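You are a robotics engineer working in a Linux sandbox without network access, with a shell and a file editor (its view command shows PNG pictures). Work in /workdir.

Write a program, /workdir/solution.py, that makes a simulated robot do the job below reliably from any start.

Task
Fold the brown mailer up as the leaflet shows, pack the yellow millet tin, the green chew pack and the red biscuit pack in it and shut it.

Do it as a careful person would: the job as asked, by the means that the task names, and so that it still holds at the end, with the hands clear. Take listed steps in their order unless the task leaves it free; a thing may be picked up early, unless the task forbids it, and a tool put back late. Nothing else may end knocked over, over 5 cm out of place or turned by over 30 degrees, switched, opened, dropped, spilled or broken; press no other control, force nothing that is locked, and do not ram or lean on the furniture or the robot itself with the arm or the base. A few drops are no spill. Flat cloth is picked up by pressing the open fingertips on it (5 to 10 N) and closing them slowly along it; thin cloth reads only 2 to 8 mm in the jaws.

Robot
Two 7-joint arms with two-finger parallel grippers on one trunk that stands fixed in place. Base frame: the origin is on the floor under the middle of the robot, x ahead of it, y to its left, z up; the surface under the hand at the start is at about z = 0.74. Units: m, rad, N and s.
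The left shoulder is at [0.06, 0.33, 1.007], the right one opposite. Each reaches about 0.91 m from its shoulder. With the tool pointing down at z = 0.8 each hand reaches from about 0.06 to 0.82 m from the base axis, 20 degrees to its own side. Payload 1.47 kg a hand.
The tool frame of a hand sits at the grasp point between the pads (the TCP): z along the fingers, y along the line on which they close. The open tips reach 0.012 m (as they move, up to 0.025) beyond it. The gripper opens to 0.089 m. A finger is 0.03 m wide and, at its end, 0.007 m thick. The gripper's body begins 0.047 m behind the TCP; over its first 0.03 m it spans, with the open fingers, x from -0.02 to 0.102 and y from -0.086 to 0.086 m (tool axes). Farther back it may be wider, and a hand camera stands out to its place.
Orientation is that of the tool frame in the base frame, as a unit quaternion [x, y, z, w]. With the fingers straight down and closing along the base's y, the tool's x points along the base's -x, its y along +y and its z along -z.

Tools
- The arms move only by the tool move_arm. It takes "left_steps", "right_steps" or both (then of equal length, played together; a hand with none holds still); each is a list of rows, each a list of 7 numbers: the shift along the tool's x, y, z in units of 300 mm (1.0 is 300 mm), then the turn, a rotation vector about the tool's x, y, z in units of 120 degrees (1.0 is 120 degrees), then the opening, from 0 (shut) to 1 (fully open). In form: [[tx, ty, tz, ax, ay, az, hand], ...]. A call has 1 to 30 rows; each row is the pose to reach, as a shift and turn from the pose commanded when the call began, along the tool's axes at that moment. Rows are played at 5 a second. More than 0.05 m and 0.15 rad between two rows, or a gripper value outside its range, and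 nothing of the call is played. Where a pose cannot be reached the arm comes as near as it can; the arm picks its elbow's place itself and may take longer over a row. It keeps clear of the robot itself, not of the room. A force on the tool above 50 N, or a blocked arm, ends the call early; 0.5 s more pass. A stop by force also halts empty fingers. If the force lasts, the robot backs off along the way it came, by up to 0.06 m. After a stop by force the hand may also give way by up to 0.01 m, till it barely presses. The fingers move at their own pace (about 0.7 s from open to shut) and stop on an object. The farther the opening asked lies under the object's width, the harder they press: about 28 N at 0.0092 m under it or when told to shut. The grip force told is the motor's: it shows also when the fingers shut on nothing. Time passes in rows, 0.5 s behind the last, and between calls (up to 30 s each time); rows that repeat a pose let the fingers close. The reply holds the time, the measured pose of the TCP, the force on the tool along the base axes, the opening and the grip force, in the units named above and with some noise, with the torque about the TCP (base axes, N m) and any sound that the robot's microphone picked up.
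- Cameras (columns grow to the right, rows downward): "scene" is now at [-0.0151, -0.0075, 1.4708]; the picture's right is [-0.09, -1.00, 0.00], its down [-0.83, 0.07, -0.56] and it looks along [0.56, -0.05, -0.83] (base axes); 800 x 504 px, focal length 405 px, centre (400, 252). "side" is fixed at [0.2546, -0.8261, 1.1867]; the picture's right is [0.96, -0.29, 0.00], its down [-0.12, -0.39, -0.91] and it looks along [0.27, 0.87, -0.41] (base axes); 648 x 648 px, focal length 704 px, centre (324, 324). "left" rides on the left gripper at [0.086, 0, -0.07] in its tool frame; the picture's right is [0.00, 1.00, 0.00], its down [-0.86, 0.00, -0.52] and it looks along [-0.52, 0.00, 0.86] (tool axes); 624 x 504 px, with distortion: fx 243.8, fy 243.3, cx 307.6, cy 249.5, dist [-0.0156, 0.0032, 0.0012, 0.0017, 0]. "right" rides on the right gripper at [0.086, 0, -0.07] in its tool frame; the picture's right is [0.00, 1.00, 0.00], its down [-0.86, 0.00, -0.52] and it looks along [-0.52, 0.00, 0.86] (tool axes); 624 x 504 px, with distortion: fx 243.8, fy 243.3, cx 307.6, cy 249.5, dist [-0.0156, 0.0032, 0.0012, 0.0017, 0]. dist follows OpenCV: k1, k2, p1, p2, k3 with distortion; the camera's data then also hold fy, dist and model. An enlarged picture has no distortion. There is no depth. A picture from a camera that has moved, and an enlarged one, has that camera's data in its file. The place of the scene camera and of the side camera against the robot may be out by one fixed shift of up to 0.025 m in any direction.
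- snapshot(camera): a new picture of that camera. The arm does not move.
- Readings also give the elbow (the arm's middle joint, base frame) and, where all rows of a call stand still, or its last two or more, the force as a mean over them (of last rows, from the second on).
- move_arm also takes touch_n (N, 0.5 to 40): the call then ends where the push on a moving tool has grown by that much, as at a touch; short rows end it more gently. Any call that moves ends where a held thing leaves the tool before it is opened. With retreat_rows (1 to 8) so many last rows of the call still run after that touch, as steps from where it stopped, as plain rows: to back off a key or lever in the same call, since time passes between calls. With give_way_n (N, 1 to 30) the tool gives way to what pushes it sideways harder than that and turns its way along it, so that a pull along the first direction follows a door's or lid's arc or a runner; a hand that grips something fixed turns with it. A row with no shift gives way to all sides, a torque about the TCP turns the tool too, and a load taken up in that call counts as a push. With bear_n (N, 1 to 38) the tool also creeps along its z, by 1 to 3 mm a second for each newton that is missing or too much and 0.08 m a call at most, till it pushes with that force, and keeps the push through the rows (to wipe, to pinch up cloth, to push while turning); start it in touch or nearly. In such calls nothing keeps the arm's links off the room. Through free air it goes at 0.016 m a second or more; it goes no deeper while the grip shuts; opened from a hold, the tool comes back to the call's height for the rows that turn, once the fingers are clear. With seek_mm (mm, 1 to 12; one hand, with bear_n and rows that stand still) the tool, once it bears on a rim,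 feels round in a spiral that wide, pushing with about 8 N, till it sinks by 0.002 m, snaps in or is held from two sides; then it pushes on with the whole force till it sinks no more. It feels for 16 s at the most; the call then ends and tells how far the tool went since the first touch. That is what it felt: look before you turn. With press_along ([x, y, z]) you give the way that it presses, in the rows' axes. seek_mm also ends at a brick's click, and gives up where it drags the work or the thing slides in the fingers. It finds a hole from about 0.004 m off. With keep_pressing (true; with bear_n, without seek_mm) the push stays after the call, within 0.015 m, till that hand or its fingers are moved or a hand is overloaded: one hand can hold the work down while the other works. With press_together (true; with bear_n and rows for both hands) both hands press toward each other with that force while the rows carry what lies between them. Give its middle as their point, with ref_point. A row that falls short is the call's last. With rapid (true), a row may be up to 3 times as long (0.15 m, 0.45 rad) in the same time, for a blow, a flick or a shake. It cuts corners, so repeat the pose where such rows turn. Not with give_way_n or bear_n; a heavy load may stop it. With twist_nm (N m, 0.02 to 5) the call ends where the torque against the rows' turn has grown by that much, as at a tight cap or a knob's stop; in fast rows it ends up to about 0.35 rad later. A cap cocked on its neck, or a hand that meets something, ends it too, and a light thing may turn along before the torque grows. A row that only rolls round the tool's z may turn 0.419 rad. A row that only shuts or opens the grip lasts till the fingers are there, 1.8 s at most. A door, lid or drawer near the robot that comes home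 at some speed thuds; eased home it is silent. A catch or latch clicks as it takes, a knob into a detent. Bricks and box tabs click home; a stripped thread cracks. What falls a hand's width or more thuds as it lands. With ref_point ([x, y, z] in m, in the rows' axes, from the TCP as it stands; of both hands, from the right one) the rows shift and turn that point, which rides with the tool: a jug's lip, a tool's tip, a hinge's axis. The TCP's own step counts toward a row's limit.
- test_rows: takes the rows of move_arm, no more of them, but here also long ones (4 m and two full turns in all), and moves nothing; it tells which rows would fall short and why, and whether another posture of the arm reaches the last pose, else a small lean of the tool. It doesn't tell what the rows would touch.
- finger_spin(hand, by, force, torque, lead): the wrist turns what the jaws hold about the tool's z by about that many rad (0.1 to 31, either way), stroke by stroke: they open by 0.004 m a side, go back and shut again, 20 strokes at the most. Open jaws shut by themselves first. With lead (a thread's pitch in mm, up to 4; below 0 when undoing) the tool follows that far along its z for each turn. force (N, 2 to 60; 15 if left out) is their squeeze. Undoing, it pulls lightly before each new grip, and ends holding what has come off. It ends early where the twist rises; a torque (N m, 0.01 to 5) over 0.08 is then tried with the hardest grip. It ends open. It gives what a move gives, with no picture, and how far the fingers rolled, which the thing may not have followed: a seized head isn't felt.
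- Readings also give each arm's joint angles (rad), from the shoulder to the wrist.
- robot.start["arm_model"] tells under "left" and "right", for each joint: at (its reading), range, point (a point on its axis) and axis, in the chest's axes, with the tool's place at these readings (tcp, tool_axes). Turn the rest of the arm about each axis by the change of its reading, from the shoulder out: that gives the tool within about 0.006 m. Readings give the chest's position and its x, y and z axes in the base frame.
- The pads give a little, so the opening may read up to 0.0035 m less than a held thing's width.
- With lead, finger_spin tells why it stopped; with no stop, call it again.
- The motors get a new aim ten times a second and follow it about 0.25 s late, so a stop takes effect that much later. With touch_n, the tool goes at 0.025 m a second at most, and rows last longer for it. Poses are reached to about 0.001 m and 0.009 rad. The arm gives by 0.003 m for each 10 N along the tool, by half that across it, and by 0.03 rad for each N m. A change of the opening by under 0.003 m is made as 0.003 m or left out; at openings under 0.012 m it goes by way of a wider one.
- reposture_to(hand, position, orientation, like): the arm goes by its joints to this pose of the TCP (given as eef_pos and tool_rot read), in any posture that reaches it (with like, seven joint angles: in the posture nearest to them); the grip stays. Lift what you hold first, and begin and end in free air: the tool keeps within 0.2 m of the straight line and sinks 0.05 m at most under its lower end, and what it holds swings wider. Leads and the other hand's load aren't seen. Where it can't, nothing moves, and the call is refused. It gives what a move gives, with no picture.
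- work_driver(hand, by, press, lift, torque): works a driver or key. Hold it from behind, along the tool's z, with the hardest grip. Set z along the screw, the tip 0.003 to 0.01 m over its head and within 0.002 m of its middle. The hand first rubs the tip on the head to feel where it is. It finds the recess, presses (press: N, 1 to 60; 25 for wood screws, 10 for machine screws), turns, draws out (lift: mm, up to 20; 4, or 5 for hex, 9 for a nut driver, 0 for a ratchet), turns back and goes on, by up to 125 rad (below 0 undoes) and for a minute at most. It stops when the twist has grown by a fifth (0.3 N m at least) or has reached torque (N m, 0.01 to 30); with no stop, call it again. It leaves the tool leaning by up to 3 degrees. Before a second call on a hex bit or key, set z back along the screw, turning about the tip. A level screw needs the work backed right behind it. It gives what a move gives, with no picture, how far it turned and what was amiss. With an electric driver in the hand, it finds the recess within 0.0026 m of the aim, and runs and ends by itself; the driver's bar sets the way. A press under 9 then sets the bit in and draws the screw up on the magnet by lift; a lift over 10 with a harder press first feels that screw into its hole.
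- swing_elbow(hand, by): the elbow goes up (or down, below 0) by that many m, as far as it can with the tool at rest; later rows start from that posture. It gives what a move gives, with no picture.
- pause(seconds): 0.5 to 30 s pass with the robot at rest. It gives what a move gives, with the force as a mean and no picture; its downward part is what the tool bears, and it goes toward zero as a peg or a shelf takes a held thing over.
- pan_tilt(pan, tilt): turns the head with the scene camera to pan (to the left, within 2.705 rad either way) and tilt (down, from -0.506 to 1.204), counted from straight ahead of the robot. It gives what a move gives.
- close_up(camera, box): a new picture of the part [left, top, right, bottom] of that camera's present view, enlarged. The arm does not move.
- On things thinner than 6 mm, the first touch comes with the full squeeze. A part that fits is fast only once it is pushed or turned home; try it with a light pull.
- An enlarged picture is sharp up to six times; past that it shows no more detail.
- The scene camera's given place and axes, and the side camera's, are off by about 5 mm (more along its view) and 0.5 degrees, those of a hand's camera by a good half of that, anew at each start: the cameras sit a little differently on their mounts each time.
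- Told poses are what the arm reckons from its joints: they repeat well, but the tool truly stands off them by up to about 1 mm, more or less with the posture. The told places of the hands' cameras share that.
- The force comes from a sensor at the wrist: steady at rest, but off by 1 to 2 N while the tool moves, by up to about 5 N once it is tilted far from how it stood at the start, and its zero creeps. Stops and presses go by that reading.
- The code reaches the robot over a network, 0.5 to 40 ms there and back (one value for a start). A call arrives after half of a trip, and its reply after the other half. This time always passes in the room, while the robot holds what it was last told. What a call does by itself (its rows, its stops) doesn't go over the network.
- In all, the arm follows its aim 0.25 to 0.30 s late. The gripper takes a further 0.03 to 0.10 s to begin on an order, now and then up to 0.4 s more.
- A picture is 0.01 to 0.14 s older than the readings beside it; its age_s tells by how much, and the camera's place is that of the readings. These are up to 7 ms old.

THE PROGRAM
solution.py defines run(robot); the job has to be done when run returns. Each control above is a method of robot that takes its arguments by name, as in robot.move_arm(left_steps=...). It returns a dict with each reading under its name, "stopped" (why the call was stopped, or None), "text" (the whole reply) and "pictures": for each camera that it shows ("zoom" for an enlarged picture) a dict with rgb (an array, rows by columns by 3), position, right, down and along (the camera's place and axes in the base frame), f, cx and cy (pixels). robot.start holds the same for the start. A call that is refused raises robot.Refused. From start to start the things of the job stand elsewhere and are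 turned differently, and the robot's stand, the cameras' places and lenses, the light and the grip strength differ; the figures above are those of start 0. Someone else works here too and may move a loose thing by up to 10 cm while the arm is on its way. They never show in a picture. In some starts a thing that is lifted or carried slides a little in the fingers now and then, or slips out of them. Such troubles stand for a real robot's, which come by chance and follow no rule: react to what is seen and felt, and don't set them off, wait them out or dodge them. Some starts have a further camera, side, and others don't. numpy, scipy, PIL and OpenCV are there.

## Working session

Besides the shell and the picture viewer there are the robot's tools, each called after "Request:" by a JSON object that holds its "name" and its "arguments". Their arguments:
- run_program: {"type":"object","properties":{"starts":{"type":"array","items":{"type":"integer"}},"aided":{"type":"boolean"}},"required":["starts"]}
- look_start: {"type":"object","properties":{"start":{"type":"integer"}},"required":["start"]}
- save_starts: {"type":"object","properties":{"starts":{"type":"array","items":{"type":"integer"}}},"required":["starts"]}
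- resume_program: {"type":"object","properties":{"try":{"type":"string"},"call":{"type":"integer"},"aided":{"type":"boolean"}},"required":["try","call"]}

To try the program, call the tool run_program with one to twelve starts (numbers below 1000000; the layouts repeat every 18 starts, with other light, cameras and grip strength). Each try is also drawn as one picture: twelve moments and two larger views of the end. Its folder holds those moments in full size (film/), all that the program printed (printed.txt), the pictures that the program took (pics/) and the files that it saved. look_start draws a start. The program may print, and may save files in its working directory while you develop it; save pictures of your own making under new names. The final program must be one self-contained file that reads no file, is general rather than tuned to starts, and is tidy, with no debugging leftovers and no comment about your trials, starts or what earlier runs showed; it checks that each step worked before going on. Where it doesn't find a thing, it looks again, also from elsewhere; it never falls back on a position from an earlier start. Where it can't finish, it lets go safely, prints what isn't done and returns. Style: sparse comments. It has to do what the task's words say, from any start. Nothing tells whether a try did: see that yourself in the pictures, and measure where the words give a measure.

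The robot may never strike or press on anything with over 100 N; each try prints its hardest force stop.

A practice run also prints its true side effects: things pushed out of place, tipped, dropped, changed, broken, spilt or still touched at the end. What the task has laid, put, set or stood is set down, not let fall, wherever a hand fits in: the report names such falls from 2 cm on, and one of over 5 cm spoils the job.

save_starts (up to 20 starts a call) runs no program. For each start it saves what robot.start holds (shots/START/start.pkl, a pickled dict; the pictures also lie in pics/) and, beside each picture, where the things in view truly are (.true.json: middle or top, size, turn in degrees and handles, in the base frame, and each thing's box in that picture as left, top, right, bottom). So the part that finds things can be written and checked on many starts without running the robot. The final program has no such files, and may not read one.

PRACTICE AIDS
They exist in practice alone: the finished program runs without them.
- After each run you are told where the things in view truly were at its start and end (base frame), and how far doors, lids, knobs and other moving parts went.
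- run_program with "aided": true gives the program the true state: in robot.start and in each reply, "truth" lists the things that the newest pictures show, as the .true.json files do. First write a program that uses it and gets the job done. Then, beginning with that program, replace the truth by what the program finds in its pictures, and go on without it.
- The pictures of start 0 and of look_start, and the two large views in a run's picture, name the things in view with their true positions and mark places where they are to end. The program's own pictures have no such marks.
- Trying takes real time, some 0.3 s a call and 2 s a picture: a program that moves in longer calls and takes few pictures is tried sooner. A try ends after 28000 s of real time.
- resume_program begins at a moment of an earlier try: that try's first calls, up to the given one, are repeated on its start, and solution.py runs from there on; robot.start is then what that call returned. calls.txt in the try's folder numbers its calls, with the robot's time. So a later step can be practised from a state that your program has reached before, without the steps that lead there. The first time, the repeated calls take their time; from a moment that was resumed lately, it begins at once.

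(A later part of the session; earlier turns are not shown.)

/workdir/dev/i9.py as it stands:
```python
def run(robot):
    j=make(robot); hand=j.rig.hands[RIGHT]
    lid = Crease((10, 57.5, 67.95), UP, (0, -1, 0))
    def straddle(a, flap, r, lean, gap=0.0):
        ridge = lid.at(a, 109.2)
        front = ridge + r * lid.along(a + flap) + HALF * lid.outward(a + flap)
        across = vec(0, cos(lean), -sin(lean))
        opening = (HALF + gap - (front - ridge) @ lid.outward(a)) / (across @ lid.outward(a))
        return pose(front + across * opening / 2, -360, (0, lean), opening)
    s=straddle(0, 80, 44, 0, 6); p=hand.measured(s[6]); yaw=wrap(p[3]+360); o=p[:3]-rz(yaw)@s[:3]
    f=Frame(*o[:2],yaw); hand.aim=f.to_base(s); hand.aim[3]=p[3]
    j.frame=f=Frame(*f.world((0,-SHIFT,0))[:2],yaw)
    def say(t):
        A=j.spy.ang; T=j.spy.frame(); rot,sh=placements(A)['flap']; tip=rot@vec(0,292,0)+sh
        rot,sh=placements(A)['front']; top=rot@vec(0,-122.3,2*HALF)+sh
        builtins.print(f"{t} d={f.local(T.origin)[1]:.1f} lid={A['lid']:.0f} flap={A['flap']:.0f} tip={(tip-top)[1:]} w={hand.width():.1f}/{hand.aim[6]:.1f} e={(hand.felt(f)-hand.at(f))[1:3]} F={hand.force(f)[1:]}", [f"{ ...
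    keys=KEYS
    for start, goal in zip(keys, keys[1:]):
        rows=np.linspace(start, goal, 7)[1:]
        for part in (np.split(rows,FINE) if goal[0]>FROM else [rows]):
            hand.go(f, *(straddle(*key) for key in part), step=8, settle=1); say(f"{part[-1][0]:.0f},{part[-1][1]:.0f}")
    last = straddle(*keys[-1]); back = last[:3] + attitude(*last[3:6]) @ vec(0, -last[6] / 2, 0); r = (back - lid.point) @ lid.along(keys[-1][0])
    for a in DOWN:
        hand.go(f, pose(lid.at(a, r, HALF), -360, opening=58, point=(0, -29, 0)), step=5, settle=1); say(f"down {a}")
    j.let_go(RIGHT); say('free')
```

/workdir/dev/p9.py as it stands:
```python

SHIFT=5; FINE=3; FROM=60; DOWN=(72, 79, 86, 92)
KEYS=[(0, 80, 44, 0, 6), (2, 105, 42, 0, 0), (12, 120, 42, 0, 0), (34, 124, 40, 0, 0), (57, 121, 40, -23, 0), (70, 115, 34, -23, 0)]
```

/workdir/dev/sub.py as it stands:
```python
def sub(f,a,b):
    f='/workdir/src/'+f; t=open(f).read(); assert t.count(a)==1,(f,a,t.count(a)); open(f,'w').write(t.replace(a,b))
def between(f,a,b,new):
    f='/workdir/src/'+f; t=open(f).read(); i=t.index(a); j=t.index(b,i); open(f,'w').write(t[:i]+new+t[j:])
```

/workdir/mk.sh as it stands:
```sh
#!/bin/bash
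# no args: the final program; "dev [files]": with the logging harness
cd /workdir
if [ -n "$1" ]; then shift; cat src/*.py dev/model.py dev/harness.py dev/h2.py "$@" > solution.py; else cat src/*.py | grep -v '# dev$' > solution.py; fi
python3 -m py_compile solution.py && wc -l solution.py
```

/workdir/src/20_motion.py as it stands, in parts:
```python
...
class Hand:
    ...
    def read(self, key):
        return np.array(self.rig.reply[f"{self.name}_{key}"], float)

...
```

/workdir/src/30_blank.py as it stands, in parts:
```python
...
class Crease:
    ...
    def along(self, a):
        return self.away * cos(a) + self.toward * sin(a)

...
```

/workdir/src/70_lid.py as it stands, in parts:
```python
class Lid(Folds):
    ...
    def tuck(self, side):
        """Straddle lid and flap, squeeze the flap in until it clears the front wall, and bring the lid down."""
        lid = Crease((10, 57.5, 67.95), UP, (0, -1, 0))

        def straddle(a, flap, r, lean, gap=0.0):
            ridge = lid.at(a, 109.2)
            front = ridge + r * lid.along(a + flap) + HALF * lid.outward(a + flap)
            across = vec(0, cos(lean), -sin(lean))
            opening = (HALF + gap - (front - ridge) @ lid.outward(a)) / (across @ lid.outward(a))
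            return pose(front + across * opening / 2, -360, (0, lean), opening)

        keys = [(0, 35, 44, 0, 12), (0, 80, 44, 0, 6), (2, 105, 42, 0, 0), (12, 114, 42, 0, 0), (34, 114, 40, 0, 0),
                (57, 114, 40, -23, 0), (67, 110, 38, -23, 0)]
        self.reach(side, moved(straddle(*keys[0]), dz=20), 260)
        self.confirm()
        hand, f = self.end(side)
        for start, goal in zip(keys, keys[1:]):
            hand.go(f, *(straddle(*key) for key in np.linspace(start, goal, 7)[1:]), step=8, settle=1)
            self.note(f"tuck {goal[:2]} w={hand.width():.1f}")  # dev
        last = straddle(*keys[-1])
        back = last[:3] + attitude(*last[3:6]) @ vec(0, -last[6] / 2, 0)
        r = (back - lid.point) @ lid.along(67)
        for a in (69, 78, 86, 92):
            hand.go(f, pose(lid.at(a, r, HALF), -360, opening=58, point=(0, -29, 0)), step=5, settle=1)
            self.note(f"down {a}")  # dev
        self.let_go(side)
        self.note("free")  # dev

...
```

Request:
{"name": "resume_program", "arguments": {"try": "084_start412", "call": 416, "aided": true}}

```text
start 412: the program ran to its end; ended at 830 s after 12 calls; force stops 0; side effects: none; picture: runs/091_start412/film.png
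truly, at the start (base frame, m): brown mailer middle [0.572, 0.004, 0.741], turned -102.0 degrees; yellow millet tin middle [0.634, 0.356, 0.748], turned -116.0 degrees; brown mailer inside top [0.576, 0.003, 0.743], turned -102.0 degrees; green chew pack middle [0.595, -0.295, 0.748], turned -119.0 degrees; red biscuit pack middle [0.776, -0.224, 0.748], turned 151.0 degrees; brown mailer right front ear middle [0.461, -0.095, 0.741], turned to -0.0 degrees (shut 90.0, open 0.0); brown mailer right inner wall middle [0.53, -0.195, 0.741], turned to 0.0 degrees (shut 90.0, open 0.0); brown mailer right wall top middle [0.537, -0.16, 0.741], turned to 0.0 degrees (shut 90.0, open 0.0); brown mailer right outer wall middle [0.545, -0.125, 0.741], turned to -0.0 degrees (shut 90.0, open 0.0); brown mailer left front ear middle [0.511, 0.14, 0.741], turned to -0.0 degrees (shut 90.0, open 0.0); brown mailer front wall middle [0.485, 0.022, 0.741], turned to 0.0 degrees (shut 90.0, open 0.0); brown mailer right back ear middle [0.634, -0.132, 0.741], turned to 0.0 degrees (shut 90.0, open 0.0); brown mailer left outer wall middle [0.6, 0.132, 0.741], turned to -0.0 degrees (shut 90.0, open 0.0); brown mailer left wall top middle [0.607, 0.168, 0.741], turned to 0.0 degrees (shut 90.0, open 0.0); brown mailer left inner wall middle [0.615, 0.203, 0.741], turned to 0.0 degrees (shut 90.0, open 0.0); brown mailer back wall middle [0.66, -0.015, 0.741], turned to -0.0 degrees (shut 90.0, open 0.0)
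truly, at the end (base frame, m): brown mailer middle [0.51, -0.002, 0.741], turned -89.0 degrees; yellow millet tin middle [0.506, 0.052, 0.751], turned 61.0 degrees; green chew pack middle [0.507, -0.062, 0.751], turned 0.0 degrees; red biscuit pack middle [0.506, -0.01, 0.751], turned 0.0 degrees; brown mailer lid middle [0.51, -0.002, 0.809], turned to 87.6 degrees (shut 90.0, open 0.0); brown mailer tuck flap middle [0.456, -0.002, 0.78], turned to 92.0 degrees (shut 90.0, open 0.0); brown mailer front wall middle [0.453, -0.003, 0.774], turned to 89.2 degrees (shut 90.0, open 0.0); brown mailer right wall top middle [0.512, -0.097, 0.808], turned to 89.8 degrees (shut 90.0, open 0.0); brown mailer right lid wing middle [0.511, -0.088, 0.784], turned to 90.4 degrees (shut 90.0, open 0.0); brown mailer back wall middle [0.566, -0.001, 0.775], turned to 91.2 degrees (shut 90.0, open 0.0); brown mailer right inner wall middle [0.511, -0.093, 0.775], turned to 89.6 degrees (shut 90.0, open 0.0); brown mailer right front ear middle [0.48, -0.097, 0.773], turned to 89.5 degrees (shut 90.0, open 0.0); brown mailer left wall top middle [0.509, 0.094, 0.808], turned to 89.7 degrees (shut 90.0, open 0.0); brown mailer left lid wing middle [0.508, 0.086, 0.784], turned to 89.5 degrees (shut 90.0, open 0.0); brown mailer right outer wall middle [0.512, -0.1, 0.775], turned to 89.6 degrees (shut 90.0, open 0.0); brown mailer left inner wall middle [0.509, 0.09, 0.775], turned to 89.7 degrees (shut 90.0, open 0.0)
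truly, parts that move: brown mailer right front ear turns from 90 (shut) to 0 (open) degrees: -0 at the start, -0 to 89.5 on the way, 89.5 at the end; brown mailer right inner wall turns from 90 (shut) to 0 (open) degrees: 0 at the start, 0 to 89.6 on the way, 89.6 at the end; brown mailer right wall top turns from 90 (shut) to 0 (open) degrees: 0 at the start, 0 to 89.8 on the way, 89.8 at the end; brown mailer right outer wall turns from 90 (shut) to 0 (open) degrees: -0 at the start, -0 to 89.6 on the way, 89.6 at the end; brown mailer left front ear turns from 90 (shut) to 0 (open) degrees: -0 at the start, -0 to -0 on the way, -0 at the end; brown mailer front wall turns from 90 (shut) to 0 (open) degrees: 0 at the start, 0 to 90.1 on the way, 89.2 at the end; brown mailer right back ear turns from 90 (shut) to 0 (open) degrees: 0 at the start, 0 to 89.5 on the way, 89.5 at the end; brown mailer left outer wall turns from 90 (shut) to 0 (open) degrees: -0 at the start, -0 to -0 on the way, -0 at the end
2,105 d=-4.6 lid=2 flap=104 tip=[50.4 95.7] w=42.8/42.4 e=[0.  1.3] F=[-1.  1.] ['tip-flap0']
12,120 d=-4.6 lid=8 flap=120 tip=[47.  72.1] w=40.0/39.4 e=[-0.4  1. ] F=[0.1 0.4] ['tip-lid1', 'tip-flap0']
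34,124 d=-4.4 lid=23 flap=128 tip=[35.2 47.8] w=42.0/42.7 e=[2.  4.4] F=[2.1 2.8] ['tip-lid0', 'tip-flap0']
57,121 d=-4.9 lid=48 flap=129 tip=[24.  11.9] w=43.7/44.0 e=[1.2 2.1] F=[0.4 1.2] ['tip-lid0', 'tip-flap0']
61,119 d=-4.5 lid=52 flap=126 tip=[20.2  5.9] w=45.9/45.1 e=[0.5 2.3] F=[-0.5  2.2] ['tip-lid0', 'tip-flap0']
66,117 d=-4.5 lid=57 flap=127 tip=[20.5 -1.4] w=45.9/46.5 e=[1.2 2.7] F=[-1.3  2.9] ['tip-lid0', 'tip-flap0']
70,115 d=0.5 lid=62 flap=118 tip=[11.4 -9.6] w=52.4/48.2 e=[1.6 2.2] F=[2.6 0.2] ['tip-lid0', 'tip-flap1']
down 72 d=-1.9 lid=66 flap=105 tip=[  0.2 -16.6] w=59.1/58.0 e=[0.8 0.9] F=[0.4 0.4] ['tip-lid0']
down 79 d=-1.9 lid=74 flap=102 tip=[  0.4 -30.9] w=59.6/58.0 e=[0.8 0.9] F=[0.5 0.7] ['tip-lid0']
down 86 d=-1.9 lid=82 flap=97 tip=[  0.6 -46. ] w=59.1/58.0 e=[0.6 1.1] F=[0.1 0.9] ['tip-lid0']
down 92 d=-1.9 lid=88 flap=92 tip=[  0.9 -57.3] w=59.6/58.0 e=[1.  1.7] F=[0.5 1.4] ['tip-front2', 'tip-lid0']
free d=-1.9 lid=88 flap=92 tip=[  0.9 -57.3] w=59.1/58.0 e=[0.9 0.4] F=[ 0.5 -2.8] []
```

```bash
cd /workdir; sed -i 's/SHIFT=-7/SHIFT=5/' dev/p9.py; ./mk.sh dev dev/i9.py dev/p9.py
```

```text
1809 solution.py
```

Request:
{"name": "resume_program", "arguments": {"try": "084_start412", "call": 416, "aided": true}}

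```text
start 412: the program ran to its end; ended at 830 s after 12 calls; force stops 0; side effects: none; picture: runs/092_start412/film.png
truly, at the start (base frame, m): brown mailer middle [0.572, 0.004, 0.741], turned -102.0 degrees; yellow millet tin middle [0.634, 0.356, 0.748], turned -116.0 degrees; brown mailer inside top [0.576, 0.003, 0.743], turned -102.0 degrees; green chew pack middle [0.595, -0.295, 0.748], turned -119.0 degrees; red biscuit pack middle [0.776, -0.224, 0.748], turned 151.0 degrees; brown mailer right front ear middle [0.461, -0.095, 0.741], turned to -0.0 degrees (shut 90.0, open 0.0); brown mailer right inner wall middle [0.53, -0.195, 0.741], turned to 0.0 degrees (shut 90.0, open 0.0); brown mailer right wall top middle [0.537, -0.16, 0.741], turned to 0.0 degrees (shut 90.0, open 0.0); brown mailer right outer wall middle [0.545, -0.125, 0.741], turned to -0.0 degrees (shut 90.0, open 0.0); brown mailer left front ear middle [0.511, 0.14, 0.741], turned to -0.0 degrees (shut 90.0, open 0.0); brown mailer front wall middle [0.485, 0.022, 0.741], turned to 0.0 degrees (shut 90.0, open 0.0); brown mailer right back ear middle [0.634, -0.132, 0.741], turned to 0.0 degrees (shut 90.0, open 0.0); brown mailer left outer wall middle [0.6, 0.132, 0.741], turned to -0.0 degrees (shut 90.0, open 0.0); brown mailer left wall top middle [0.607, 0.168, 0.741], turned to 0.0 degrees (shut 90.0, open 0.0); brown mailer left inner wall middle [0.615, 0.203, 0.741], turned to 0.0 degrees (shut 90.0, open 0.0); brown mailer back wall middle [0.66, -0.015, 0.741], turned to -0.0 degrees (shut 90.0, open 0.0)
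truly, at the end (base frame, m): brown mailer middle [0.508, -0.001, 0.741], turned -89.0 degrees; yellow millet tin middle [0.505, 0.051, 0.751], turned 60.0 degrees; green chew pack middle [0.505, -0.063, 0.751], turned 0.0 degrees; red biscuit pack middle [0.504, -0.011, 0.751], turned 0.0 degrees; brown mailer lid middle [0.508, -0.001, 0.808], turned to 88.7 degrees (shut 90.0, open 0.0); brown mailer tuck flap middle [0.454, -0.002, 0.778], turned to 90.9 degrees (shut 90.0, open 0.0); brown mailer front wall middle [0.451, -0.002, 0.774], turned to 89.2 degrees (shut 90.0, open 0.0); brown mailer right wall top middle [0.509, -0.097, 0.808], turned to 89.8 degrees (shut 90.0, open 0.0); brown mailer right lid wing middle [0.509, -0.088, 0.783], turned to 90.4 degrees (shut 90.0, open 0.0); brown mailer right front ear middle [0.477, -0.097, 0.773], turned to 89.5 degrees (shut 90.0, open 0.0); brown mailer right inner wall middle [0.509, -0.093, 0.775], turned to 89.6 degrees (shut 90.0, open 0.0); brown mailer left wall top middle [0.507, 0.094, 0.808], turned to 89.8 degrees (shut 90.0, open 0.0); brown mailer back wall middle [0.563, -0.001, 0.775], turned to 91.1 degrees (shut 90.0, open 0.0); brown mailer right outer wall middle [0.509, -0.1, 0.775], turned to 89.6 degrees (shut 90.0, open 0.0); brown mailer left lid wing middle [0.507, 0.086, 0.783], turned to 89.5 degrees (shut 90.0, open 0.0); brown mailer left inner wall middle [0.507, 0.09, 0.775], turned to 89.6 degrees (shut 90.0, open 0.0)
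truly, parts that move: brown mailer right front ear turns from 90 (shut) to 0 (open) degrees: -0 at the start, -0 to 89.5 on the way, 89.5 at the end; brown mailer right inner wall turns from 90 (shut) to 0 (open) degrees: 0 at the start, 0 to 89.6 on the way, 89.6 at the end; brown mailer right wall top turns from 90 (shut) to 0 (open) degrees: 0 at the start, 0 to 89.8 on the way, 89.8 at the end; brown mailer right outer wall turns from 90 (shut) to 0 (open) degrees: -0 at the start, -0 to 89.6 on the way, 89.6 at the end; brown mailer left front ear turns from 90 (shut) to 0 (open) degrees: -0 at the start, -0 to -0 on the way, -0 at the end; brown mailer front wall turns from 90 (shut) to 0 (open) degrees: 0 at the start, 0 to 90.1 on the way, 89.2 at the end; brown mailer right back ear turns from 90 (shut) to 0 (open) degrees: 0 at the start, 0 to 89.5 on the way, 89.5 at the end; brown mailer left outer wall turns from 90 (shut) to 0 (open) degrees: -0 at the start, -0 to -0 on the way, -0 at the end
2,105 d=7.4 lid=6 flap=98 tip=[41.  96.5] w=42.3/42.4 e=[-0.1  1.2] F=[-0.6  0.5] ['tip-lid0', 'tip-flap0']
12,120 d=7.4 lid=12 flap=112 tip=[34.3 72.7] w=40.0/39.4 e=[1.2 2.1] F=[0.4 1.2] ['tip-lid0', 'tip-flap0']
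34,124 d=7.4 lid=32 flap=116 tip=[17.8 41.7] w=44.0/42.7 e=[1.6 3.4] F=[0.7 3. ] ['tip-lid0', 'tip-flap0']
57,121 d=7.5 lid=56 flap=115 tip=[8.4 1.1] w=43.7/44.0 e=[1.1 0.9] F=[ 1.  -0.3] ['tip-lid0', 'tip-flap0']
61,119 d=9.5 lid=60 flap=109 tip=[ 2.3 -6. ] w=45.9/45.1 e=[0.4 0.7] F=[0.7 0. ] ['tip-lid0', 'tip-flap0']
66,117 d=9.5 lid=65 flap=106 tip=[  0.1 -13.9] w=45.6/46.5 e=[0.1 1.1] F=[-1.2  1.1] ['tip-lid0', 'tip-flap0']
70,115 d=10.0 lid=67 flap=105 tip=[  0.2 -18.7] w=48.7/48.2 e=[0.9 1.7] F=[-0.2  1.2] ['tip-lid0', 'tip-flap1']
down 72 d=7.5 lid=70 flap=104 tip=[  0.3 -23.8] w=58.5/58.0 e=[0.9 0.6] F=[0.5 0. ] ['tip-lid0']
down 79 d=7.5 lid=76 flap=101 tip=[  0.5 -35.4] w=58.5/58.0 e=[0.9 1. ] F=[0.1 0.3] ['tip-lid0']
down 86 d=7.5 lid=84 flap=96 tip=[  0.6 -49.4] w=58.0/58.0 e=[0.6 0.2] F=[-0.   0.1] ['tip-lid0']
down 92 d=7.5 lid=89 flap=91 tip=[  0.9 -59. ] w=58.5/58.0 e=[0.7 1.4] F=[-0.2  0.5] ['tip-lid0']
free d=7.5 lid=89 flap=91 tip=[  0.9 -59.2] w=58.0/58.0 e=[ 0.7 -0.4] F=[ 0.5 -2.6] []
```

```bash
cd /workdir; cp -r src src_0735; python3 - <<'E'
exec(open('/workdir/dev/sub.py').read())
sub('70_lid.py',"""(12, 114, 42, 0, 0), (34, 114, 40, 0, 0),
                (57, 114, 40, -23, 0), (67, 110, 38, -23, 0)]""","""(12, 120, 42, 0, 0), (34, 124, 40, 0, 0),
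                (57, 121, 40, -23, 0), (70, 115, 34, -23, 0)]""")
sub('70_lid.py',"lid.along(67)","lid.along(keys[-1][0])")
sub('70_lid.py',"(69, 78, 86, 92)","(72, 79, 86, 92)")
E
grep -n "def park" -A32 src/*.py | cut -d- -f3- ; grep -n "park(" src/*.py
```

```text
src/45_sight.py:28:    def park(self, side, cam=None):
        hand, home = self.home(side)
        p = hand.at(home)
        aside = pose(self.PARK, np.clip(p[3], -360, -120 if np.hypot(*p[4:6]) > 5 else -90), opening=p[6])
        goal = pose(self.PARK, aside[3] if cam is None else cam, opening=p[6])
        if np.abs(p - goal).max() < 2:
            return
        hand.go(home, moved(p, dz=max(0, 170 - p[2])), aside, step=45)
        if hand.twisted():
            # The hand swings wide while the wrist turns over.
            with suppress(Failed):
                hand.go(home, moved(aside, 140, -45, 50), step=45)
            hand.unwind(home, moved(goal, 140, -45, 50))
            hand.go(home, goal, step=45)
        else:
            hand.unwind(home, goal)

    def stand_clear(self):
        """Draw both hands out of the scene camera's view of the table."""
        for side in NAME:
            hand, home = self.home(side)
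            if np.abs(hand.at(home)[:3] - self.CLEAR).max() > 2:
                self.park(side, -200)
                hand.go(home, pose(self.CLEAR, -200, opening=hand.aim[6]), step=45)

    def reach(self, side, goal, height=170.0, frame=None):
        """Come to a pose from above, having turned the wrist well off to the hand's own side."""
        hand, f = self.rig.hands[side], frame or self.frame.of(side)
        if abs(goal[3] - hand.at(f)[3]) > 45:
            self.park(side, goal[3])
        p = hand.at(f)
        hand.go(f, moved(p, dz=max(0, height - p[2])), moved(goal, dz=max(0, height - goal[2])), goal, settle=2)
        hand.tare()
src/45_sight.py:28:    def park(self, side, cam=None):
src/45_sight.py:50:                self.park(side, -200)
src/45_sight.py:57:            self.park(side, goal[3])
src/45_sight.py:97:        self.park(side, headings[0])
src/50_grips.py:68:            self.park(-side, -270)
src/50_grips.py:71:            self.park(side, -270)
src/50_grips.py:96:                self.park(hand.side, -270)
src/70_lid.py:69:        self.park(RIGHT)
src/80_goods.py:11:                self.park(-side)
src/80_goods.py:105:                self.park(side)
src/80_goods.py:134:                return self.park(hand.side, -120)
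src/80_goods.py:161:        self.park(RIGHT, -270)
src/90_job.py:32:        self.park(RIGHT, -270)
src/90_job.py:36:        self.park(RIGHT, -379)
src/90_job.py:43:        self.park(RIGHT)
src/90_job.py:52:                self.park(RIGHT, cam)
src/90_job.py:54:        self.park(LEFT, -180)
src/90_job.py:63:        self.park(side, -180 if side == RIGHT else -360)
src/90_job.py:67:        self.park(-side, -270 if side == RIGHT else -90)
src/90_job.py:79:        self.park(side, -270)
src/90_job.py:83:        self.park(side, -90 if side == LEFT else -270)
src/90_job.py:88:        self.park(-side, -270)
src/90_job.py:100:        self.park(side, -360 if side == RIGHT else -270)
src/90_job.py:102:        self.park(-side, -270 if side == RIGHT else -360)
src/90_job.py:110:        self.park(RIGHT)
src/90_job.py:148:                self.park(side)
```

```bash
cd /workdir; cat src/10_head.py src/20_motion.py src/90_job.py | grep -v '# dev$'
```

```text
"""Fold the roll-end mailer, pack the three goods in it and shut it.

Lengths are mm and angles degrees. The mailer's frame has its origin on the table under the middle
of the floor panel, x to the right as seen from the front wall, y toward the lid and z up.
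"""
import re
from collections import Counter, namedtuple
from contextlib import suppress
from functools import partial
from itertools import chain, product

import cv2
import numpy as np
from scipy.spatial.transform import Rotation

RIGHT, LEFT = 1, -1
NAME = {RIGHT: "right", LEFT: "left"}
TABLE = 740.0
SPAN = 88.9
UP = np.array([0.0, 0.0, 1.0])
HALF = 1.45
FINGER = 5.5
SHOULDER = np.array([330.0, -390.0])
POSTURE = [0.82, -0.37, -0.51, 2.28, -0.19, 1.19]
MIDDLE = np.array([0.0, 45.0, 0.0])
THICK = 17.0

# A colour is told by two log ratios against the grey table: red to green and green to blue.
Good = namedtuple("Good", "size round slot painted colour")
GOODS = {
    "yellow millet tin": Good((51, 51), True, -50, (12, 17), lambda rg, gb: (rg > 0.05) & (gb > 0.3 + 1.7 * rg)),
    "green chew pack": Good((75, 34), False, 59, (0, 17), lambda rg, gb: (rg < -0.12) & (gb > 0.15)),
    "red biscuit pack": Good((60, 42), False, 9, (0, 17), lambda rg, gb: rg > 0.3 + 0.8 * abs(gb)),
}


class Failed(Exception):
    pass


def cos(a):
    return np.cos(np.radians(a))


def sin(a):
    return np.sin(np.radians(a))


def wrap(a):
    return (a + 180.0) % 360.0 - 180.0


def turn(axis, a):
    return cv2.Rodrigues(np.radians(a) * np.asarray(axis, float))[0]


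def rz(a):
    return turn((0, 0, 1), a)


def vec(*v):
    return np.array(v, float)


# A pose is [x, y, z of the point between the fingertips, heading of the hand camera (not wrapped),
# lean of the hand toward x, lean toward y, opening].
def attitude(cam, lean_x=0.0, lean_y=0.0):
    return turn((-lean_y, lean_x, 0), 1.0) @ rz(cam) @ np.diag([1.0, -1.0, -1.0])


def bearing(axes, near):
    """The inverse of attitude, with the camera's heading nearest to the one given."""
    back = -axes[:, 2]
    lean = back[:2] / max(np.hypot(*back[:2]), 1e-9) * np.degrees(np.arctan2(np.hypot(*back[:2]), back[2]))
    x = turn((-lean[1], lean[0], 0), -1.0) @ axes[:, 0]
    return near + wrap(np.degrees(np.arctan2(x[1], x[0])) - near), *lean


def tip_reach(opening):
    return np.sqrt(55.0 ** 2 - (opening / 2 - 9.0) ** 2) - 29.9


def tcp(p):
    axes = attitude(*p[3:6])
    return p[:3] - axes[:, 2] * tip_reach(p[6]), axes


def step_to(start, goal):
    (place, axes), (to, rot) = tcp(start), tcp(goal)
    spin = Rotation.from_matrix(axes.T @ rot).as_rotvec(degrees=True)
    return vec(*((to - place) @ axes / 300.0), *(spin / 120.0), np.clip(goal[6] / SPAN, 0, 1)).tolist()


def pose(at, cam, lean=(0, 0), opening=0.0, point=(0, 0, 0)):
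    """The pose that puts a point of the tool, given from between the fingertips, at a place."""
    return vec(*(vec(*at) - attitude(cam, *lean) @ vec(*point)), cam, *lean, opening)


def against(point, normal, cam, lean=(0, 0), opening=0.0, finger=0):
    """The pose in which the fingertips, or the one on that side of the tool's y, just touch a face."""
    x, y, z = vec(*normal) @ attitude(cam, *lean)
    middle = finger * (opening + FINGER) / 2
    stand = max(max(15.0 * abs(x) - (s * opening / 2 - middle) * y,
                    15.0 * abs(x) - (s * (opening / 2 + FINGER) - middle) * y,
                    8.0 * abs(x) - (s * (opening / 2 + 13.0) - middle) * y + 10.0 * z)
                for s in ([finger] if finger else [-1, 1]))
    return pose(vec(*point) + stand * vec(*normal), cam, lean, opening, (0, middle, 0))


def moved(p, dx=0.0, dy=0.0, dz=0.0, opening=None):
    q = p + vec(dx, dy, dz, 0, 0, 0, 0)
    q[6] = p[6] if opening is None else opening
    return q


class Frame:
    """A frame on the table. With side LEFT it is mirrored, so that one plan serves both ends."""

    def __init__(self, x=0.0, y=0.0, yaw=-90.0, side=RIGHT):
        self.origin, self.yaw, self.side = vec(x, y, TABLE), -90.0 + wrap(yaw + 90.0), side
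        self.axes = rz(yaw) @ np.diag([side, 1.0, 1.0])

    def of(self, side):
        return Frame(*self.origin[:2], self.yaw, side)

    def heading(self, cam):
        return cam if self.side == RIGHT else -180.0 - cam

    def to_base(self, p):
        lean = self.axes[:2, :2] @ p[4:6]
        return vec(*(self.origin + self.axes @ p[:3]), self.heading(p[3]) + self.yaw, *lean, p[6])

    def from_base(self, p):
        lean = self.axes[:2, :2].T @ p[4:6]
        return vec(*self.local(p[:3]), self.heading(p[3] - self.yaw), *lean, p[6])

    def local(self, points):
        return (np.asarray(points) - self.origin) @ self.axes

    def world(self, points):
        return np.asarray(points) @ self.axes.T + self.origin


class Hand:
    def __init__(self, rig, side):
        self.rig, self.side, self.name = rig, side, NAME[side]
        self.aim = self.zero = None
        self.load = None

    def read(self, key):
        return np.array(self.rig.reply[f"{self.name}_{key}"], float)

    def width(self):
        return 1000.0 * float(self.read("width"))

    def grips(self):
        return float(self.read("finger_force")) > 2.0

    def twisted(self):
        return np.abs(self.read("joint angles")[:6] - POSTURE).max() > 1.2

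    def measured(self, opening=None):
        axes = Rotation.from_quat(self.read("tool_rot")).as_matrix()
        roll = np.degrees(self.read("joint angles")[6])
        near = self.side * (-145 - roll) - 180 if self.aim is None else self.aim[3]
        opening = self.width() if opening is None else opening
        return vec(*(1000.0 * self.read("eef_pos") + axes[:, 2] * tip_reach(opening)), *bearing(axes, near), opening)

    def balls(self):
        """Spheres, as x, y, z and radius, that cover the arm."""
        tip, elbow = 1000.0 * self.read("eef_pos"), 1000.0 * self.read("elbow")
        x, _, z = Rotation.from_quat(self.read("tool_rot")).as_matrix().T
        across = np.cross(elbow - tip, z)
        across /= np.linalg.norm(across)
        wrist = tip - 247 * z + 76 * np.cross(z, across)
        arm = [(60, -330 * self.side, 1007, 85), (*elbow, 110), (*wrist, 88), (*(tip - 305 * z), 58),
               (*(tip - 150 * z), 52), (*(tip - 70 * z), 58), (*(tip + 10 * z), 22)]
        motor = [(*(tip - 247 * z + s * 75 * across), 60) for s in (1, -1)]
        camera = (*(tip + 30 * x - 130 * z), 15), (*(tip + 90 * x - 82 * z), 26)
        return np.vstack([np.linspace(a, b, 14) for a, b in [*zip(arm, arm[1:]), motor, camera]])

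    def tare(self):
        self.zero = self.read("ft_force")

    def force(self, frame):
        return (self.read("ft_force") - self.zero) @ frame.axes

    def at(self, frame):
        return frame.from_base(self.aim)

    def felt(self, frame):
        return frame.from_base(self.measured())

    def go(self, frame, *poses, step=30.0, settle=0, **options):
        return self.rig.move({self: [frame.to_base(p) for p in poses]}, step, settle, **options)

    def unwind(self, frame, goal):
        """Go to a pose in free air by the joints, ending with the elbow up."""
        goal = frame.to_base(moved(goal, opening=self.aim[6]))
        place, axes = tcp(goal)
        roll = np.radians(-247.0 - Frame(side=self.side).from_base(goal)[3])
        try:
            self.rig.reply = self.rig.robot.reposture_to(
                hand=self.name, position=(place / 1000).tolist(),
                orientation=Rotation.from_matrix(axes).as_quat().tolist(), like=[*POSTURE, float(roll)])
        except self.rig.robot.Refused:
            self.rig.move({self: [goal]})
        self.aim = goal
        if self.rig.reply["stopped"]:
            self.rig.resync(self.rig.hands.values())
            raise Failed("the arm was stopped on its way")

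    def bear(self, frame, force, rounds=8):
        """Shift the aim until what the hand touches pushes back with this force."""
        for _ in range(rounds):
            excess = self.force(frame) - force
            if np.abs(excess).max() < 1.0 + 0.06 * np.linalg.norm(force):
                break
            self.go(frame, moved(self.at(frame), *np.clip(0.45 * excess, -8, 8)), step=4, settle=1)


class Rig:
    def __init__(self, robot):
        self.robot, self.reply, self.clicks, self.busy = robot, robot.start, 0, RIGHT
        self.hands = {side: Hand(self, side) for side in (RIGHT, LEFT)}
        for hand in self.hands.values():
            hand.aim = hand.measured()
            hand.tare()

    def move(self, plans, step=30.0, settle=0, **options):
        """Lead hands through equally long lists of poses. False if a touch that was asked for ended it."""
        hands = list(plans)
        self.busy = hands[0].side
        goals = list(zip(*plans.values()))
        for _ in range(12):
            path, last = [], [h.aim for h in hands]
            for row in goals:
                need = max(max(np.linalg.norm((g - p)[:3]) / step, np.abs((g - p)[3:6]).sum() / 7.5,
                               abs((g - p)[6]) / 25.0) for g, p in zip(row, last))
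                n = max(1, int(np.ceil(need - 1e-6)))
                path += [[p + (g - p) * (k + 1) / n for g, p in zip(row, last)] for k in range(n)]
                last = row
            path += [last] * settle
            idle = {h: h.aim for h in self.hands.values() if h not in hands}
            goals = self.play(hands, path, options)
            if not goals:
                return True
            if "as much as was asked" in self.reply["stopped"]:
                return False
            if "held thing left" not in self.reply["stopped"] or any(h.load for h in hands):
                break
            # Card that slides off the fingers while it is folded ends the call and unloads both hands.
            hands += list(idle)
            goals = [[*row, *idle.values()] for row in goals]
        raise Failed(self.reply["stopped"])

    def play(self, hands, path, options):
        """Play rows of poses. Returns those that a stop has left over."""
        for start in range(0, len(path), 30):
            rows = path[start:start + 30]
            steps = {f"{hand.name}_steps": [step_to(hand.aim, row[i]) for row in rows] for i, hand in enumerate(hands)}
            self.reply = self.robot.move_arm(**steps, **options)
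            self.clicks += self.reply["text"].count("click")
            found = re.search(r"stopped in row (\d+)", self.reply["text"])
            done = min(int(found.group(1)), len(rows)) if found else len(rows)
            for hand, p in zip(hands, rows[done - 1]):
                hand.aim = p
            if self.reply["stopped"]:
                self.resync(hands if "as much as was asked" in self.reply["stopped"] else self.hands.values())
                return path[start + done - 1:]
            if "out of reach" in self.reply["text"]:
                self.resync(hands)
                raise Failed("out of reach")
        return []

    @staticmethod
    def resync(hands):
        for hand in hands:
            hand.aim = hand.measured(hand.aim[6])


Step = namedtuple("Step", "name act hinges done")


class Job(Packing):
    def clear_table(self):
        for _ in range(6):
            strays = [name for name in GOODS if self.in_the_way(*self.find(name)[:2])]
            if not strays:
                return
            self.set_aside(*self.take(max(strays, key=lambda name: abs(self.goods[name][1]))))

    def line_up(self):
        """Bring the blank square to the table's edge, with its front wall overhanging."""
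        for _ in range(16):
            spin, middle = wrap(-90 - self.frame.yaw), self.frame.world(MIDDLE)[:2]
            depth = min(self.edge + 147, 520) if abs(spin) < 46 else self.edge + 190
            shift = vec(depth, -np.interp(self.edge, (300, 400), (0, 40))) - middle
            if abs(spin) < 3 and abs(shift[0]) < 5 and abs(shift[1]) < 15:
                return
            if middle[0] > self.edge + 215 and abs(spin) > 30:
                spin = 0
            self.drag(1.15 * shift, np.clip(1.4 * spin, -55, 55))
            self.look()
        raise Failed("the blank does not follow the fingers")

    def raise_front(self):
        self.line_up()
        self.berth = self.frame
        self.park(RIGHT, -270)
        self.hold(LEFT, 0, 8, 20, (25, 10))
        self.confirm()
        self.lift_front(RIGHT)
        self.park(RIGHT, -379)
        self.let_go(LEFT)

    def raise_back(self):
        self.hold(LEFT, 0, 0, 18, (20, -25), height=0)
        self.confirm()
        self.lift_back(RIGHT)
        self.park(RIGHT)
        self.let_go(LEFT)

    def crease_walls(self):
        self.hold(LEFT, 185, 3, 22, opening=72)
        for wall, crease, cam in (("back", self.crease_back, -360), ("front", self.crease_front, -270)):
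            self.confirm("back", "front")
            if self.state[wall] < 68:
                crease(RIGHT)
                self.park(RIGHT, cam)
        self.let_go(LEFT)
        self.park(LEFT, -180)

    def fold_ears(self, side):
        self.berth = Frame(min(500, self.edge + 240), 0)
        self.bring(-side, -180)
        self.confirm("back", pinned=1)
        for ear, sense in (("back ear", 1), ("front ear", -1)):
            if self.state[ear, side] < 76:
                self.fold_ear(side, sense)
        self.park(side, -180 if side == RIGHT else -360)
        if side == LEFT:
            self.rig.hands[RIGHT].go(self.frame, self.on_front(62, -180), step=8, settle=1)
        self.release(-side)
        self.park(-side, -270 if side == RIGHT else -90)

    def ears_in(self, side):
        return self.curled(side) or min(self.state["back ear", side], self.state["front ear", side]) > 72

    def roll_side(self, side):
        first = side == LEFT and not self.curled(side)
        if first:
            self.erect(side)
        self.pinch_end(-side)
        if first:
            self.let_go(side)
        self.park(side, -270)
        self.confirm("back", "front", pinned=0)
        self.roll(side)
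        self.seat(side)
        self.park(side, -90 if side == LEFT else -270)
        self.release(-side)
        if self.locked(side) and self.locked(-side):
            self.fixed.update(front=89.5, back=89.5)
            self.tamp(-side)
        self.park(-side, -270)

    def locked(self, side):
        return ("inner", side) in self.fixed

    def fold_wings(self, side):
        self.grip_front(-side, -360)
        self.confirm(pinned=1)
        if self.state["wing", side] < 78:
            self.fold_wing(side)
        if side == LEFT and self.state["flap"] < 30:
            self.fold_flap(side)
        self.park(side, -360 if side == RIGHT else -270)
        self.release(-side)
        self.park(-side, -270 if side == RIGHT else -360)

    def shut(self):
        if self.state["lid"] < 22:
            self.tuck(RIGHT)
        elif self.state["lid"] < 65:
            raise Failed("the flap has missed the box")
        self.press_lid(RIGHT)
        self.park(RIGHT)
        self.state.update(lid=90.0, flap=90.0)

    def steps(self):
        def fold(name, act, least, *watched):
            return Step(name, act, (*watched, *least), lambda: all(self.state[k] > a for k, a in least.items()))

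        yield Step("making room", self.clear_table, (),
                   lambda: not any(self.in_the_way(*place[:2]) for place in self.goods.values()))
        yield fold("raising the front wall", self.raise_front, {"front": 25})
        yield fold("raising the back wall", self.raise_back, {"back": 25})
        yield fold("creasing the long walls", self.crease_walls, {"back": 55, "front": 55})
        for s in (RIGHT, LEFT):
            hinges = "back", "front", ("back ear", s), ("front ear", s)
            yield Step(f"folding the {NAME[s]} ears", partial(self.fold_ears, s), hinges, partial(self.ears_in, s))
        for s in (LEFT, RIGHT):
            hinges = "back", "front", ("outer", s), ("top", s), ("inner", s)
            yield Step(f"rolling the {NAME[s]} wall", partial(self.roll_side, s), hinges, partial(self.locked, s))
        for name in GOODS:
            yield Step(f"packing the {name}", partial(self.pack, name), (), partial(self.packed, name))
        yield Step("moving the goods off the walls", self.clear_walls, (), lambda: not any(self.crowding(5)))
        yield fold("folding the right wing", partial(self.fold_wings, RIGHT), {("wing", RIGHT): 75})
        yield fold("folding the left wing and the flap", partial(self.fold_wings, LEFT),
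                   {"flap": 25, ("wing", LEFT): 75})
        yield Step("shutting the lid", self.shut, ("lid", "flap"), self.lid_down)

    def back_off(self):
        """Let go of everything, the working hand first, and draw both hands away."""
        for side in 2 * [self.rig.busy, -self.rig.busy]:
            hand = self.rig.hands[side]
            with suppress(Failed, self.rig.robot.Refused):
                if hand.load and hand.grips():
                    self.put_back(hand)
                self.fallen.add(hand.load)
                hand.load = None
                if hand.aim[2] < TABLE + 200:
                    pinching = hand.grips() and hand.width() > 1.5
                    self.release(side, min(hand.width() + 20, SPAN) if pinching else hand.aim[6])
                self.park(side)

    def attempt(self, step, before):
        """Do a step and look whether it worked."""
        try:
            self.recentre()
            step.act()
            self.look(*step.hinges)
        except (Failed, self.rig.robot.Refused) as trouble:
            print(f"{step.name}: {trouble}")
            self.back_off()
            self.look(*dict.fromkeys(step.hinges + before.hinges))
        return step.done()

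    def work(self):
        steps, at, tries = list(self.steps()), 0, Counter()
        try:
            self.survey()
            while at < len(steps):
                step, before = steps[at], steps[max(at - 1, 0)]
                tries[at] += 1
                if tries[at] > 5:
                    raise Failed(f"{step.name} does not work")
                if self.attempt(step, before):
                    at += 1
                elif at > 1 and not before.done():
                    at -= 1
        except Exception as trouble:
            self.back_off()
            print(f"Stopped, as {trouble}. Not done: {', '.join(step.name for step in steps[at:])}.")
        else:
            print("The mailer is folded, packed and shut.")


def run(robot):
    Job(Rig(robot)).work()
```

```bash
cd /workdir; ls runs/083_start409 runs/084_start864; grep -n -i "reach" runs/083_start409/calls.txt runs/084_start864/calls.txt | cut -c1-400; cat src/45_sight.py src/50_grips.py | grep -v '# dev$'
```

```text
runs/083_start409:
calls.txt
film
film.png
pics
printed.txt
solution.py

runs/084_start864:
calls.txt
film
film.png
pics
printed.txt
solution.py


class Moves:
    """Ways through the free air. All are planned for the right hand and mirrored for the left."""

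    PARK = (250, 0, 230)
    CLEAR = (430, -110, 290)

    def __init__(self, rig):
        self.rig = rig
        self.state = {**dict.fromkeys(PANELS, 0.0), "x": 500.0, "y": 0.0, "yaw": -90.0}
        self.berth = None

    @property
    def frame(self):
        return Match.frame(self.state)

    @frame.setter
    def frame(self, frame):
        self.state.update(x=frame.origin[0], y=frame.origin[1], yaw=frame.yaw)

    def end(self, side):
        return self.rig.hands[side], self.frame.of(side)

    def home(self, side):
        return self.rig.hands[side], Frame(450, 0, side=side)

    def park(self, side, cam=None):
        hand, home = self.home(side)
        p = hand.at(home)
        aside = pose(self.PARK, np.clip(p[3], -360, -120 if np.hypot(*p[4:6]) > 5 else -90), opening=p[6])
        goal = pose(self.PARK, aside[3] if cam is None else cam, opening=p[6])
        if np.abs(p - goal).max() < 2:
            return
        hand.go(home, moved(p, dz=max(0, 170 - p[2])), aside, step=45)
        if hand.twisted():
            # The hand swings wide while the wrist turns over.
            with suppress(Failed):
                hand.go(home, moved(aside, 140, -45, 50), step=45)
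            hand.unwind(home, moved(goal, 140, -45, 50))
            hand.go(home, goal, step=45)
        else:
            hand.unwind(home, goal)

    def stand_clear(self):
        """Draw both hands out of the scene camera's view of the table."""
        for side in NAME:
            hand, home = self.home(side)
            if np.abs(hand.at(home)[:3] - self.CLEAR).max() > 2:
                self.park(side, -200)
                hand.go(home, pose(self.CLEAR, -200, opening=hand.aim[6]), step=45)

    def reach(self, side, goal, height=170.0, frame=None):
        """Come to a pose from above, having turned the wrist well off to the hand's own side."""
        hand, f = self.rig.hands[side], frame or self.frame.of(side)
        if abs(goal[3] - hand.at(f)[3]) > 45:
            self.park(side, goal[3])
        p = hand.at(f)
        hand.go(f, moved(p, dz=max(0, height - p[2])), moved(goal, dz=max(0, height - goal[2])), goal, settle=2)
        hand.tare()


class Sight(Moves):
    """Finds the mailer and the goods. The scene camera is corrected by a hand camera and by the grips."""

    def __init__(self, rig):
        super().__init__(rig)
        self.mend = np.eye(3), np.zeros(3)
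        self.edge = self.backdrop = self.clutter = None
        self.fixed, self.goods, self.packing, self.fallen = {}, {}, {}, set()

    def snapshot(self, camera):
        return self.rig.robot.snapshot(camera=camera)["pictures"][camera]

    def scene(self, at):
        """The scene camera's view, enlarged round a place."""
        middle, half = self.backdrop.project(at), vec(324, 270) * self.backdrop.f / self.backdrop.depth(at)
        size = self.backdrop.hidden.shape[::-1]
        middle = np.clip(middle, 0, size)
        box = np.clip([middle - half, middle + half], 0, size).astype(int).ravel().tolist()
        view = View(self.rig.robot.close_up(camera="scene", box=box)["pictures"]["zoom"], self.mend)
        for hand in self.rig.hands.values():
            view.hide(hand.balls())
        if self.clutter is not None:
            view.hidden |= self.backdrop.sample(self.clutter, view.ground()) > 0.5
        view.sort_pixels(self.edge)
        return view

    def hand_view(self, hand):
        view = View(self.snapshot(hand.name))
        view.sort_pixels(self.edge + 20)
        return view

    def from_above(self, x, y, headings):
        side = RIGHT if y < 0 else LEFT
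        hand, f = self.rig.hands[side], Frame(min(x, 580), y, side=side)
        self.park(side, headings[0])
        views = []
        for cam in headings:
            hand.go(f, pose(rz(cam) @ vec(30, 0, 260), cam, opening=SPAN), step=45, settle=3)
            views.append(self.hand_view(hand))
        self.stand_clear()
        return views

    def views(self, at):
        """A place, and then the whole table from ever more sides."""
        yield self.scene(at)
        self.stand_clear()
        places = [vec(self.edge + 240, y, TABLE) for y in (-330, 330, 0)]
        for place in places:
            yield self.scene(place)
        for place in places:
            yield from self.from_above(*place[:2], (-90, -210))

    def correct(self, seen, true, nearer=0.0):
        spin = rz(true.yaw - seen.yaw)
        self.mend = spin @ self.mend[0], spin @ (self.mend[1] + nearer - seen.origin) + true.origin
        self.frame = true

    def set_backdrop(self, picture):
        self.backdrop = View(picture, self.mend)
        self.edge = self.backdrop.table_edge()
        self.backdrop.sort_pixels(self.edge)

    def survey(self):
        """Find the flat blank. Two views of it by a hand camera, half a turn apart so that their errors
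        cancel, tell how far off the scene camera is."""
        def sharp(view):
            match = Match(view, self.state)
            state = match.climb(match.fit((), self.edge), (*Match.PLACE, "near"), (4, 2, 1, 0.5, 0.25))
            return {**state, "near": 0.0}, state.get("near", 0.0) * match.ray, match.agreement(state)

        self.stand_clear()
        for pan in (0.0, 0.0, 0.3, -0.3, 0.0):
            self.rig.robot.pan_tilt(pan=pan, tilt=0.95)
            self.set_backdrop(self.snapshot("scene"))
            self.state = Match(self.backdrop, self.state).fit((), self.edge)
            middle = self.frame.world(MIDDLE)
            self.state, nearer, fit = sharp(self.scene(middle))
            if fit < 0.85:
                continue
            close = [sharp(view) for view in self.from_above(*middle[:2], (-150, -330))]
            picture = self.snapshot("scene")
            after = sharp(self.scene(middle))[0]
            if min(c[2] for c in close) > 0.8 and max(abs(after[k] - self.state[k]) for k in Match.PLACE) < 2:
                self.correct(self.frame, Frame(*(np.mean([c[0][k] for c in close]) for k in Match.PLACE)), nearer)
                self.set_backdrop(picture)
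                match = Match(self.backdrop, self.state)
                blank = cv2.dilate(match.shape(match.outlines(self.state)), np.ones((9, 9)))
                self.clutter = cv2.dilate(np.float32(self.backdrop.card > blank), np.ones((5, 5)))
                return
        raise Failed("the flat mailer is not to be seen")

    def look(self, *hinges, still=False):
        """Find the mailer anew, and the angles of these hinges. With `still` the hands stay where they are."""
        self.state.update(self.fixed)
        hinges = [hinge for hinge in hinges if hinge not in self.fixed]
        at = self.frame.world((0, 50, 50))
        for view in [self.scene(at)] if still else self.views(at):
            match = Match(view, self.state)
            state = match.fit(hinges, self.edge)
            if match.agreement(state) > 0.75:
                self.state = state
                return
        raise Failed("the mailer is not to be seen")

    def confirm(self, *hinges, pinned=None, within=14):
        """Look again once a hand holds the mailer. A grip sets its turn, and its place along the pinned
        axis, more truly than the camera can tell."""
        planned = self.frame
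        self.look(*hinges, still=True)
        off = planned.local(self.frame.origin)
        if np.abs(off).max() > within or abs(wrap(self.frame.yaw - planned.yaw)) > 6:
            raise Failed("the mailer has moved")
        if pinned is not None and abs(off[pinned]) < 6:
            off[pinned] = 0.0
            self.correct(self.frame, Frame(*planned.world(off)[:2], planned.yaw))

    def find(self, name, hand=None):
        at = vec(*self.goods.get(name, (self.edge + 240, 0))[:2], TABLE)
        for view in chain([self.hand_view(hand)] if hand else [], self.views(at)):
            found = view.spot(GOODS[name], self.edge, 0.0, name in self.fallen)
            if found:
                self.goods[name] = found
                return found
        raise Failed(f"the {name} is not to be seen")

    def held_off(self, hand, f):
        """How far along y the thing in an upright hand sits from the middle of the fingers, told by its near end."""
        tip, good = hand.felt(f), GOODS[hand.load]
        outline = self.hand_view(hand).footprint(good, self.edge, tip[2] - 5)
        if outline is None:
            return 0.0
        off = f.local(np.pad(outline, ((0, 0), (0, 1))))[:, 1].min() + good.size[0] / 2 - tip[1]
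        return off if 6 < abs(off) < 45 else 0.0

    def contents(self, hand):
        """The goods that a hand sees in the box, with their places in the mailer's frame."""
        view = self.hand_view(hand)
        box = Match.frame(Match(view, self.state).climb(self.state, Match.PLACE, (4, 2, 1, 0.5)))
        spots = {name: view.spot(good, self.edge, 2 * HALF, name in self.fallen) for name, good in GOODS.items()}
        spots = {name: (*box.local(vec(*s[:2], 0))[:2], s[2] - box.yaw) for name, s in spots.items() if s}
        return {name: s for name, s in spots.items() if abs(s[0]) < 90 and abs(s[1]) < 55}

    def bare(self, x, y):
        around = np.arange(-55, 56, 5)
        warmth = self.backdrop.tint[..., 0] - self.backdrop.tint[..., 2]
        return np.abs(self.backdrop.patch(warmth, x + around, y + around)).max() < 0.3


class Grips(Sight):
    """Ways to hold the mailer."""

    DRAG_SPOTS = [((135, 0), (-135, 0)), ((0, -92), (0, 262)), ((0, -92), (0, 190)),
                  ((120, -87), (-113, 182)), ((-120, -87), (113, 182))]

    def hold(self, side, x, y, force=18.0, lean=(25, 0), cam=-360, opening=0.0, z=2 * HALF, height=170.0):
        hand, f = self.end(side)
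        spot = against((x, y, z), UP, cam, lean, opening)
        self.reach(side, moved(spot, dz=12), height)
        hand.go(f, moved(spot, dz=-0.3 * force), step=5, settle=1)
        hand.bear(f, force * UP)

    def let_go(self, side):
        hand, f = self.end(side)
        hand.go(f, *(moved(hand.felt(f), dz=dz, opening=hand.aim[6]) for dz in (1, 15)), step=6)

    @staticmethod
    def on_front(angle, cam):
        return pose(Crease((42, -56.3, HALF), (0, -1, 0)).at(angle, 34), cam, ((angle - 90) / 3, angle - 90))

    def pinch(self, side, above, astride, closed):
        """Come down over a wall and shut the fingers on it."""
        hand, f = self.end(side)
        self.reach(side, above)
        if not hand.go(f, astride, step=5, touch_n=6):
            raise Failed("a finger came down on the card")
        hand.go(f, moved(closed, opening=12), closed, step=4, settle=3)
        if not 1.5 < hand.width() < 12:
            raise Failed("the fingers missed the wall")

    def grip_front(self, side, cam):
        """Take the front wall between the fingers, which stands it upright."""
        out = 33 * cos(np.clip(self.state["front"], 45, 90))
        above = pose((42, -56.3 - out, 80), cam, opening=40 + out)
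        self.pinch(side, above, moved(above, dz=-44), self.on_front(90, cam))
        self.state["front"] = 90.0

    def pinch_end(self, side):
        """Take both ears at one end, or the finished side wall, between the fingers."""
        above = pose((96, 0, 80), -90, opening=44)
        self.pinch(side, above, moved(above, dz=-50), pose((95, 0, 30), -90))
        self.state.update({("front ear", side): 90.0, ("back ear", side): 90.0})

    def release(self, side, opening=30.0):
        hand, f = self.end(side)
        p = hand.felt(f)
        hand.go(f, moved(p, opening=hand.aim[6]), moved(p, opening=opening), settle=2)
        hand.go(f, moved(p, *-60 * attitude(*p[3:6])[:, 2], opening=opening), step=15)

    def bring(self, side, cam):
        """Take the mailer by its front wall and slide it to the place where it is worked on."""
        hand, f = self.end(side)
        self.grip_front(side, cam)
        self.frame = self.berth
        hand.go(self.frame.of(side), hand.at(f), step=10, settle=1)

    def recentre(self):
        if self.berth is None or self.state["front"] < 25 or self.state["lid"] > 22:
            return
        off = self.berth.local(self.frame.origin)
        if np.linalg.norm(off) > 35 or abs(wrap(self.frame.yaw - self.berth.yaw)) > 10:
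            side = RIGHT if off[0] > 0 else LEFT
            self.park(-side, -270)
            self.bring(side, -360)
            self.release(side)
            self.park(side, -270)
            self.look("back", "front")

    def drag(self, shift, spin):
        """Slide and turn the flat blank under one finger of each hand, on two panels far apart."""
        before = self.frame

        def blank(t):
            yaw = before.yaw + t * spin
            return Frame(*((before.world(MIDDLE) - rz(yaw) @ MIDDLE)[:2] + t * shift), yaw)

        def stage(t, pair, side=RIGHT):
            right, left = blank(t).world([(*p, 0) for p in pair])[:, :2]
            return Frame(*(right + left) / 2, np.degrees(np.arctan2(*(right - left)[::-1])), side)

        def awkward(pair):
            x, y, _ = np.array([blank(t).world([(*p, 0) for p in pair]) for t in (0, 1)]).T
            beyond = max(0, self.edge + 25 - x.min(), np.hypot(x - 60, y + [[330], [-330]]).max() - 690)
            return abs(stage(0.5, pair).yaw + 90) + 3 * beyond

        pair = min((pair[::order] for pair in self.DRAG_SPOTS for order in (1, -1)), key=awkward)
        spot = against((np.hypot(*np.subtract(*pair)) / 2, 0, 2 * HALF), UP, -270, (15, 0))
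        frames = {hand: stage(0, pair, side) for side, hand in self.rig.hands.items()}
        for hand in frames:
            if hand.aim[2] > TABLE + 60:
                self.park(hand.side, -270)
        self.rig.move({h: [f.to_base(moved(spot, dz=dz)) for dz in (40, 12)] for h, f in frames.items()}, settle=2)
        for hand in frames:
            hand.tare()
        self.rig.move({h: [f.to_base(moved(spot, dz=-2.5))] for h, f in frames.items()}, step=5, settle=1)
        for hand, f in frames.items():
            hand.bear(f, 5.5 * UP, 3)
        way = {h: [stage(t, pair, h.side).to_base(h.at(f)) for t in np.linspace(0, 1, 7)] for h, f in frames.items()}
        self.rig.move(way, step=12, settle=1, touch_n=35)
        self.frame = blank(0.8)
        self.rig.move({h: [moved(h.aim, dz=6), moved(h.aim, dz=40)] for h in frames}, step=15)
```

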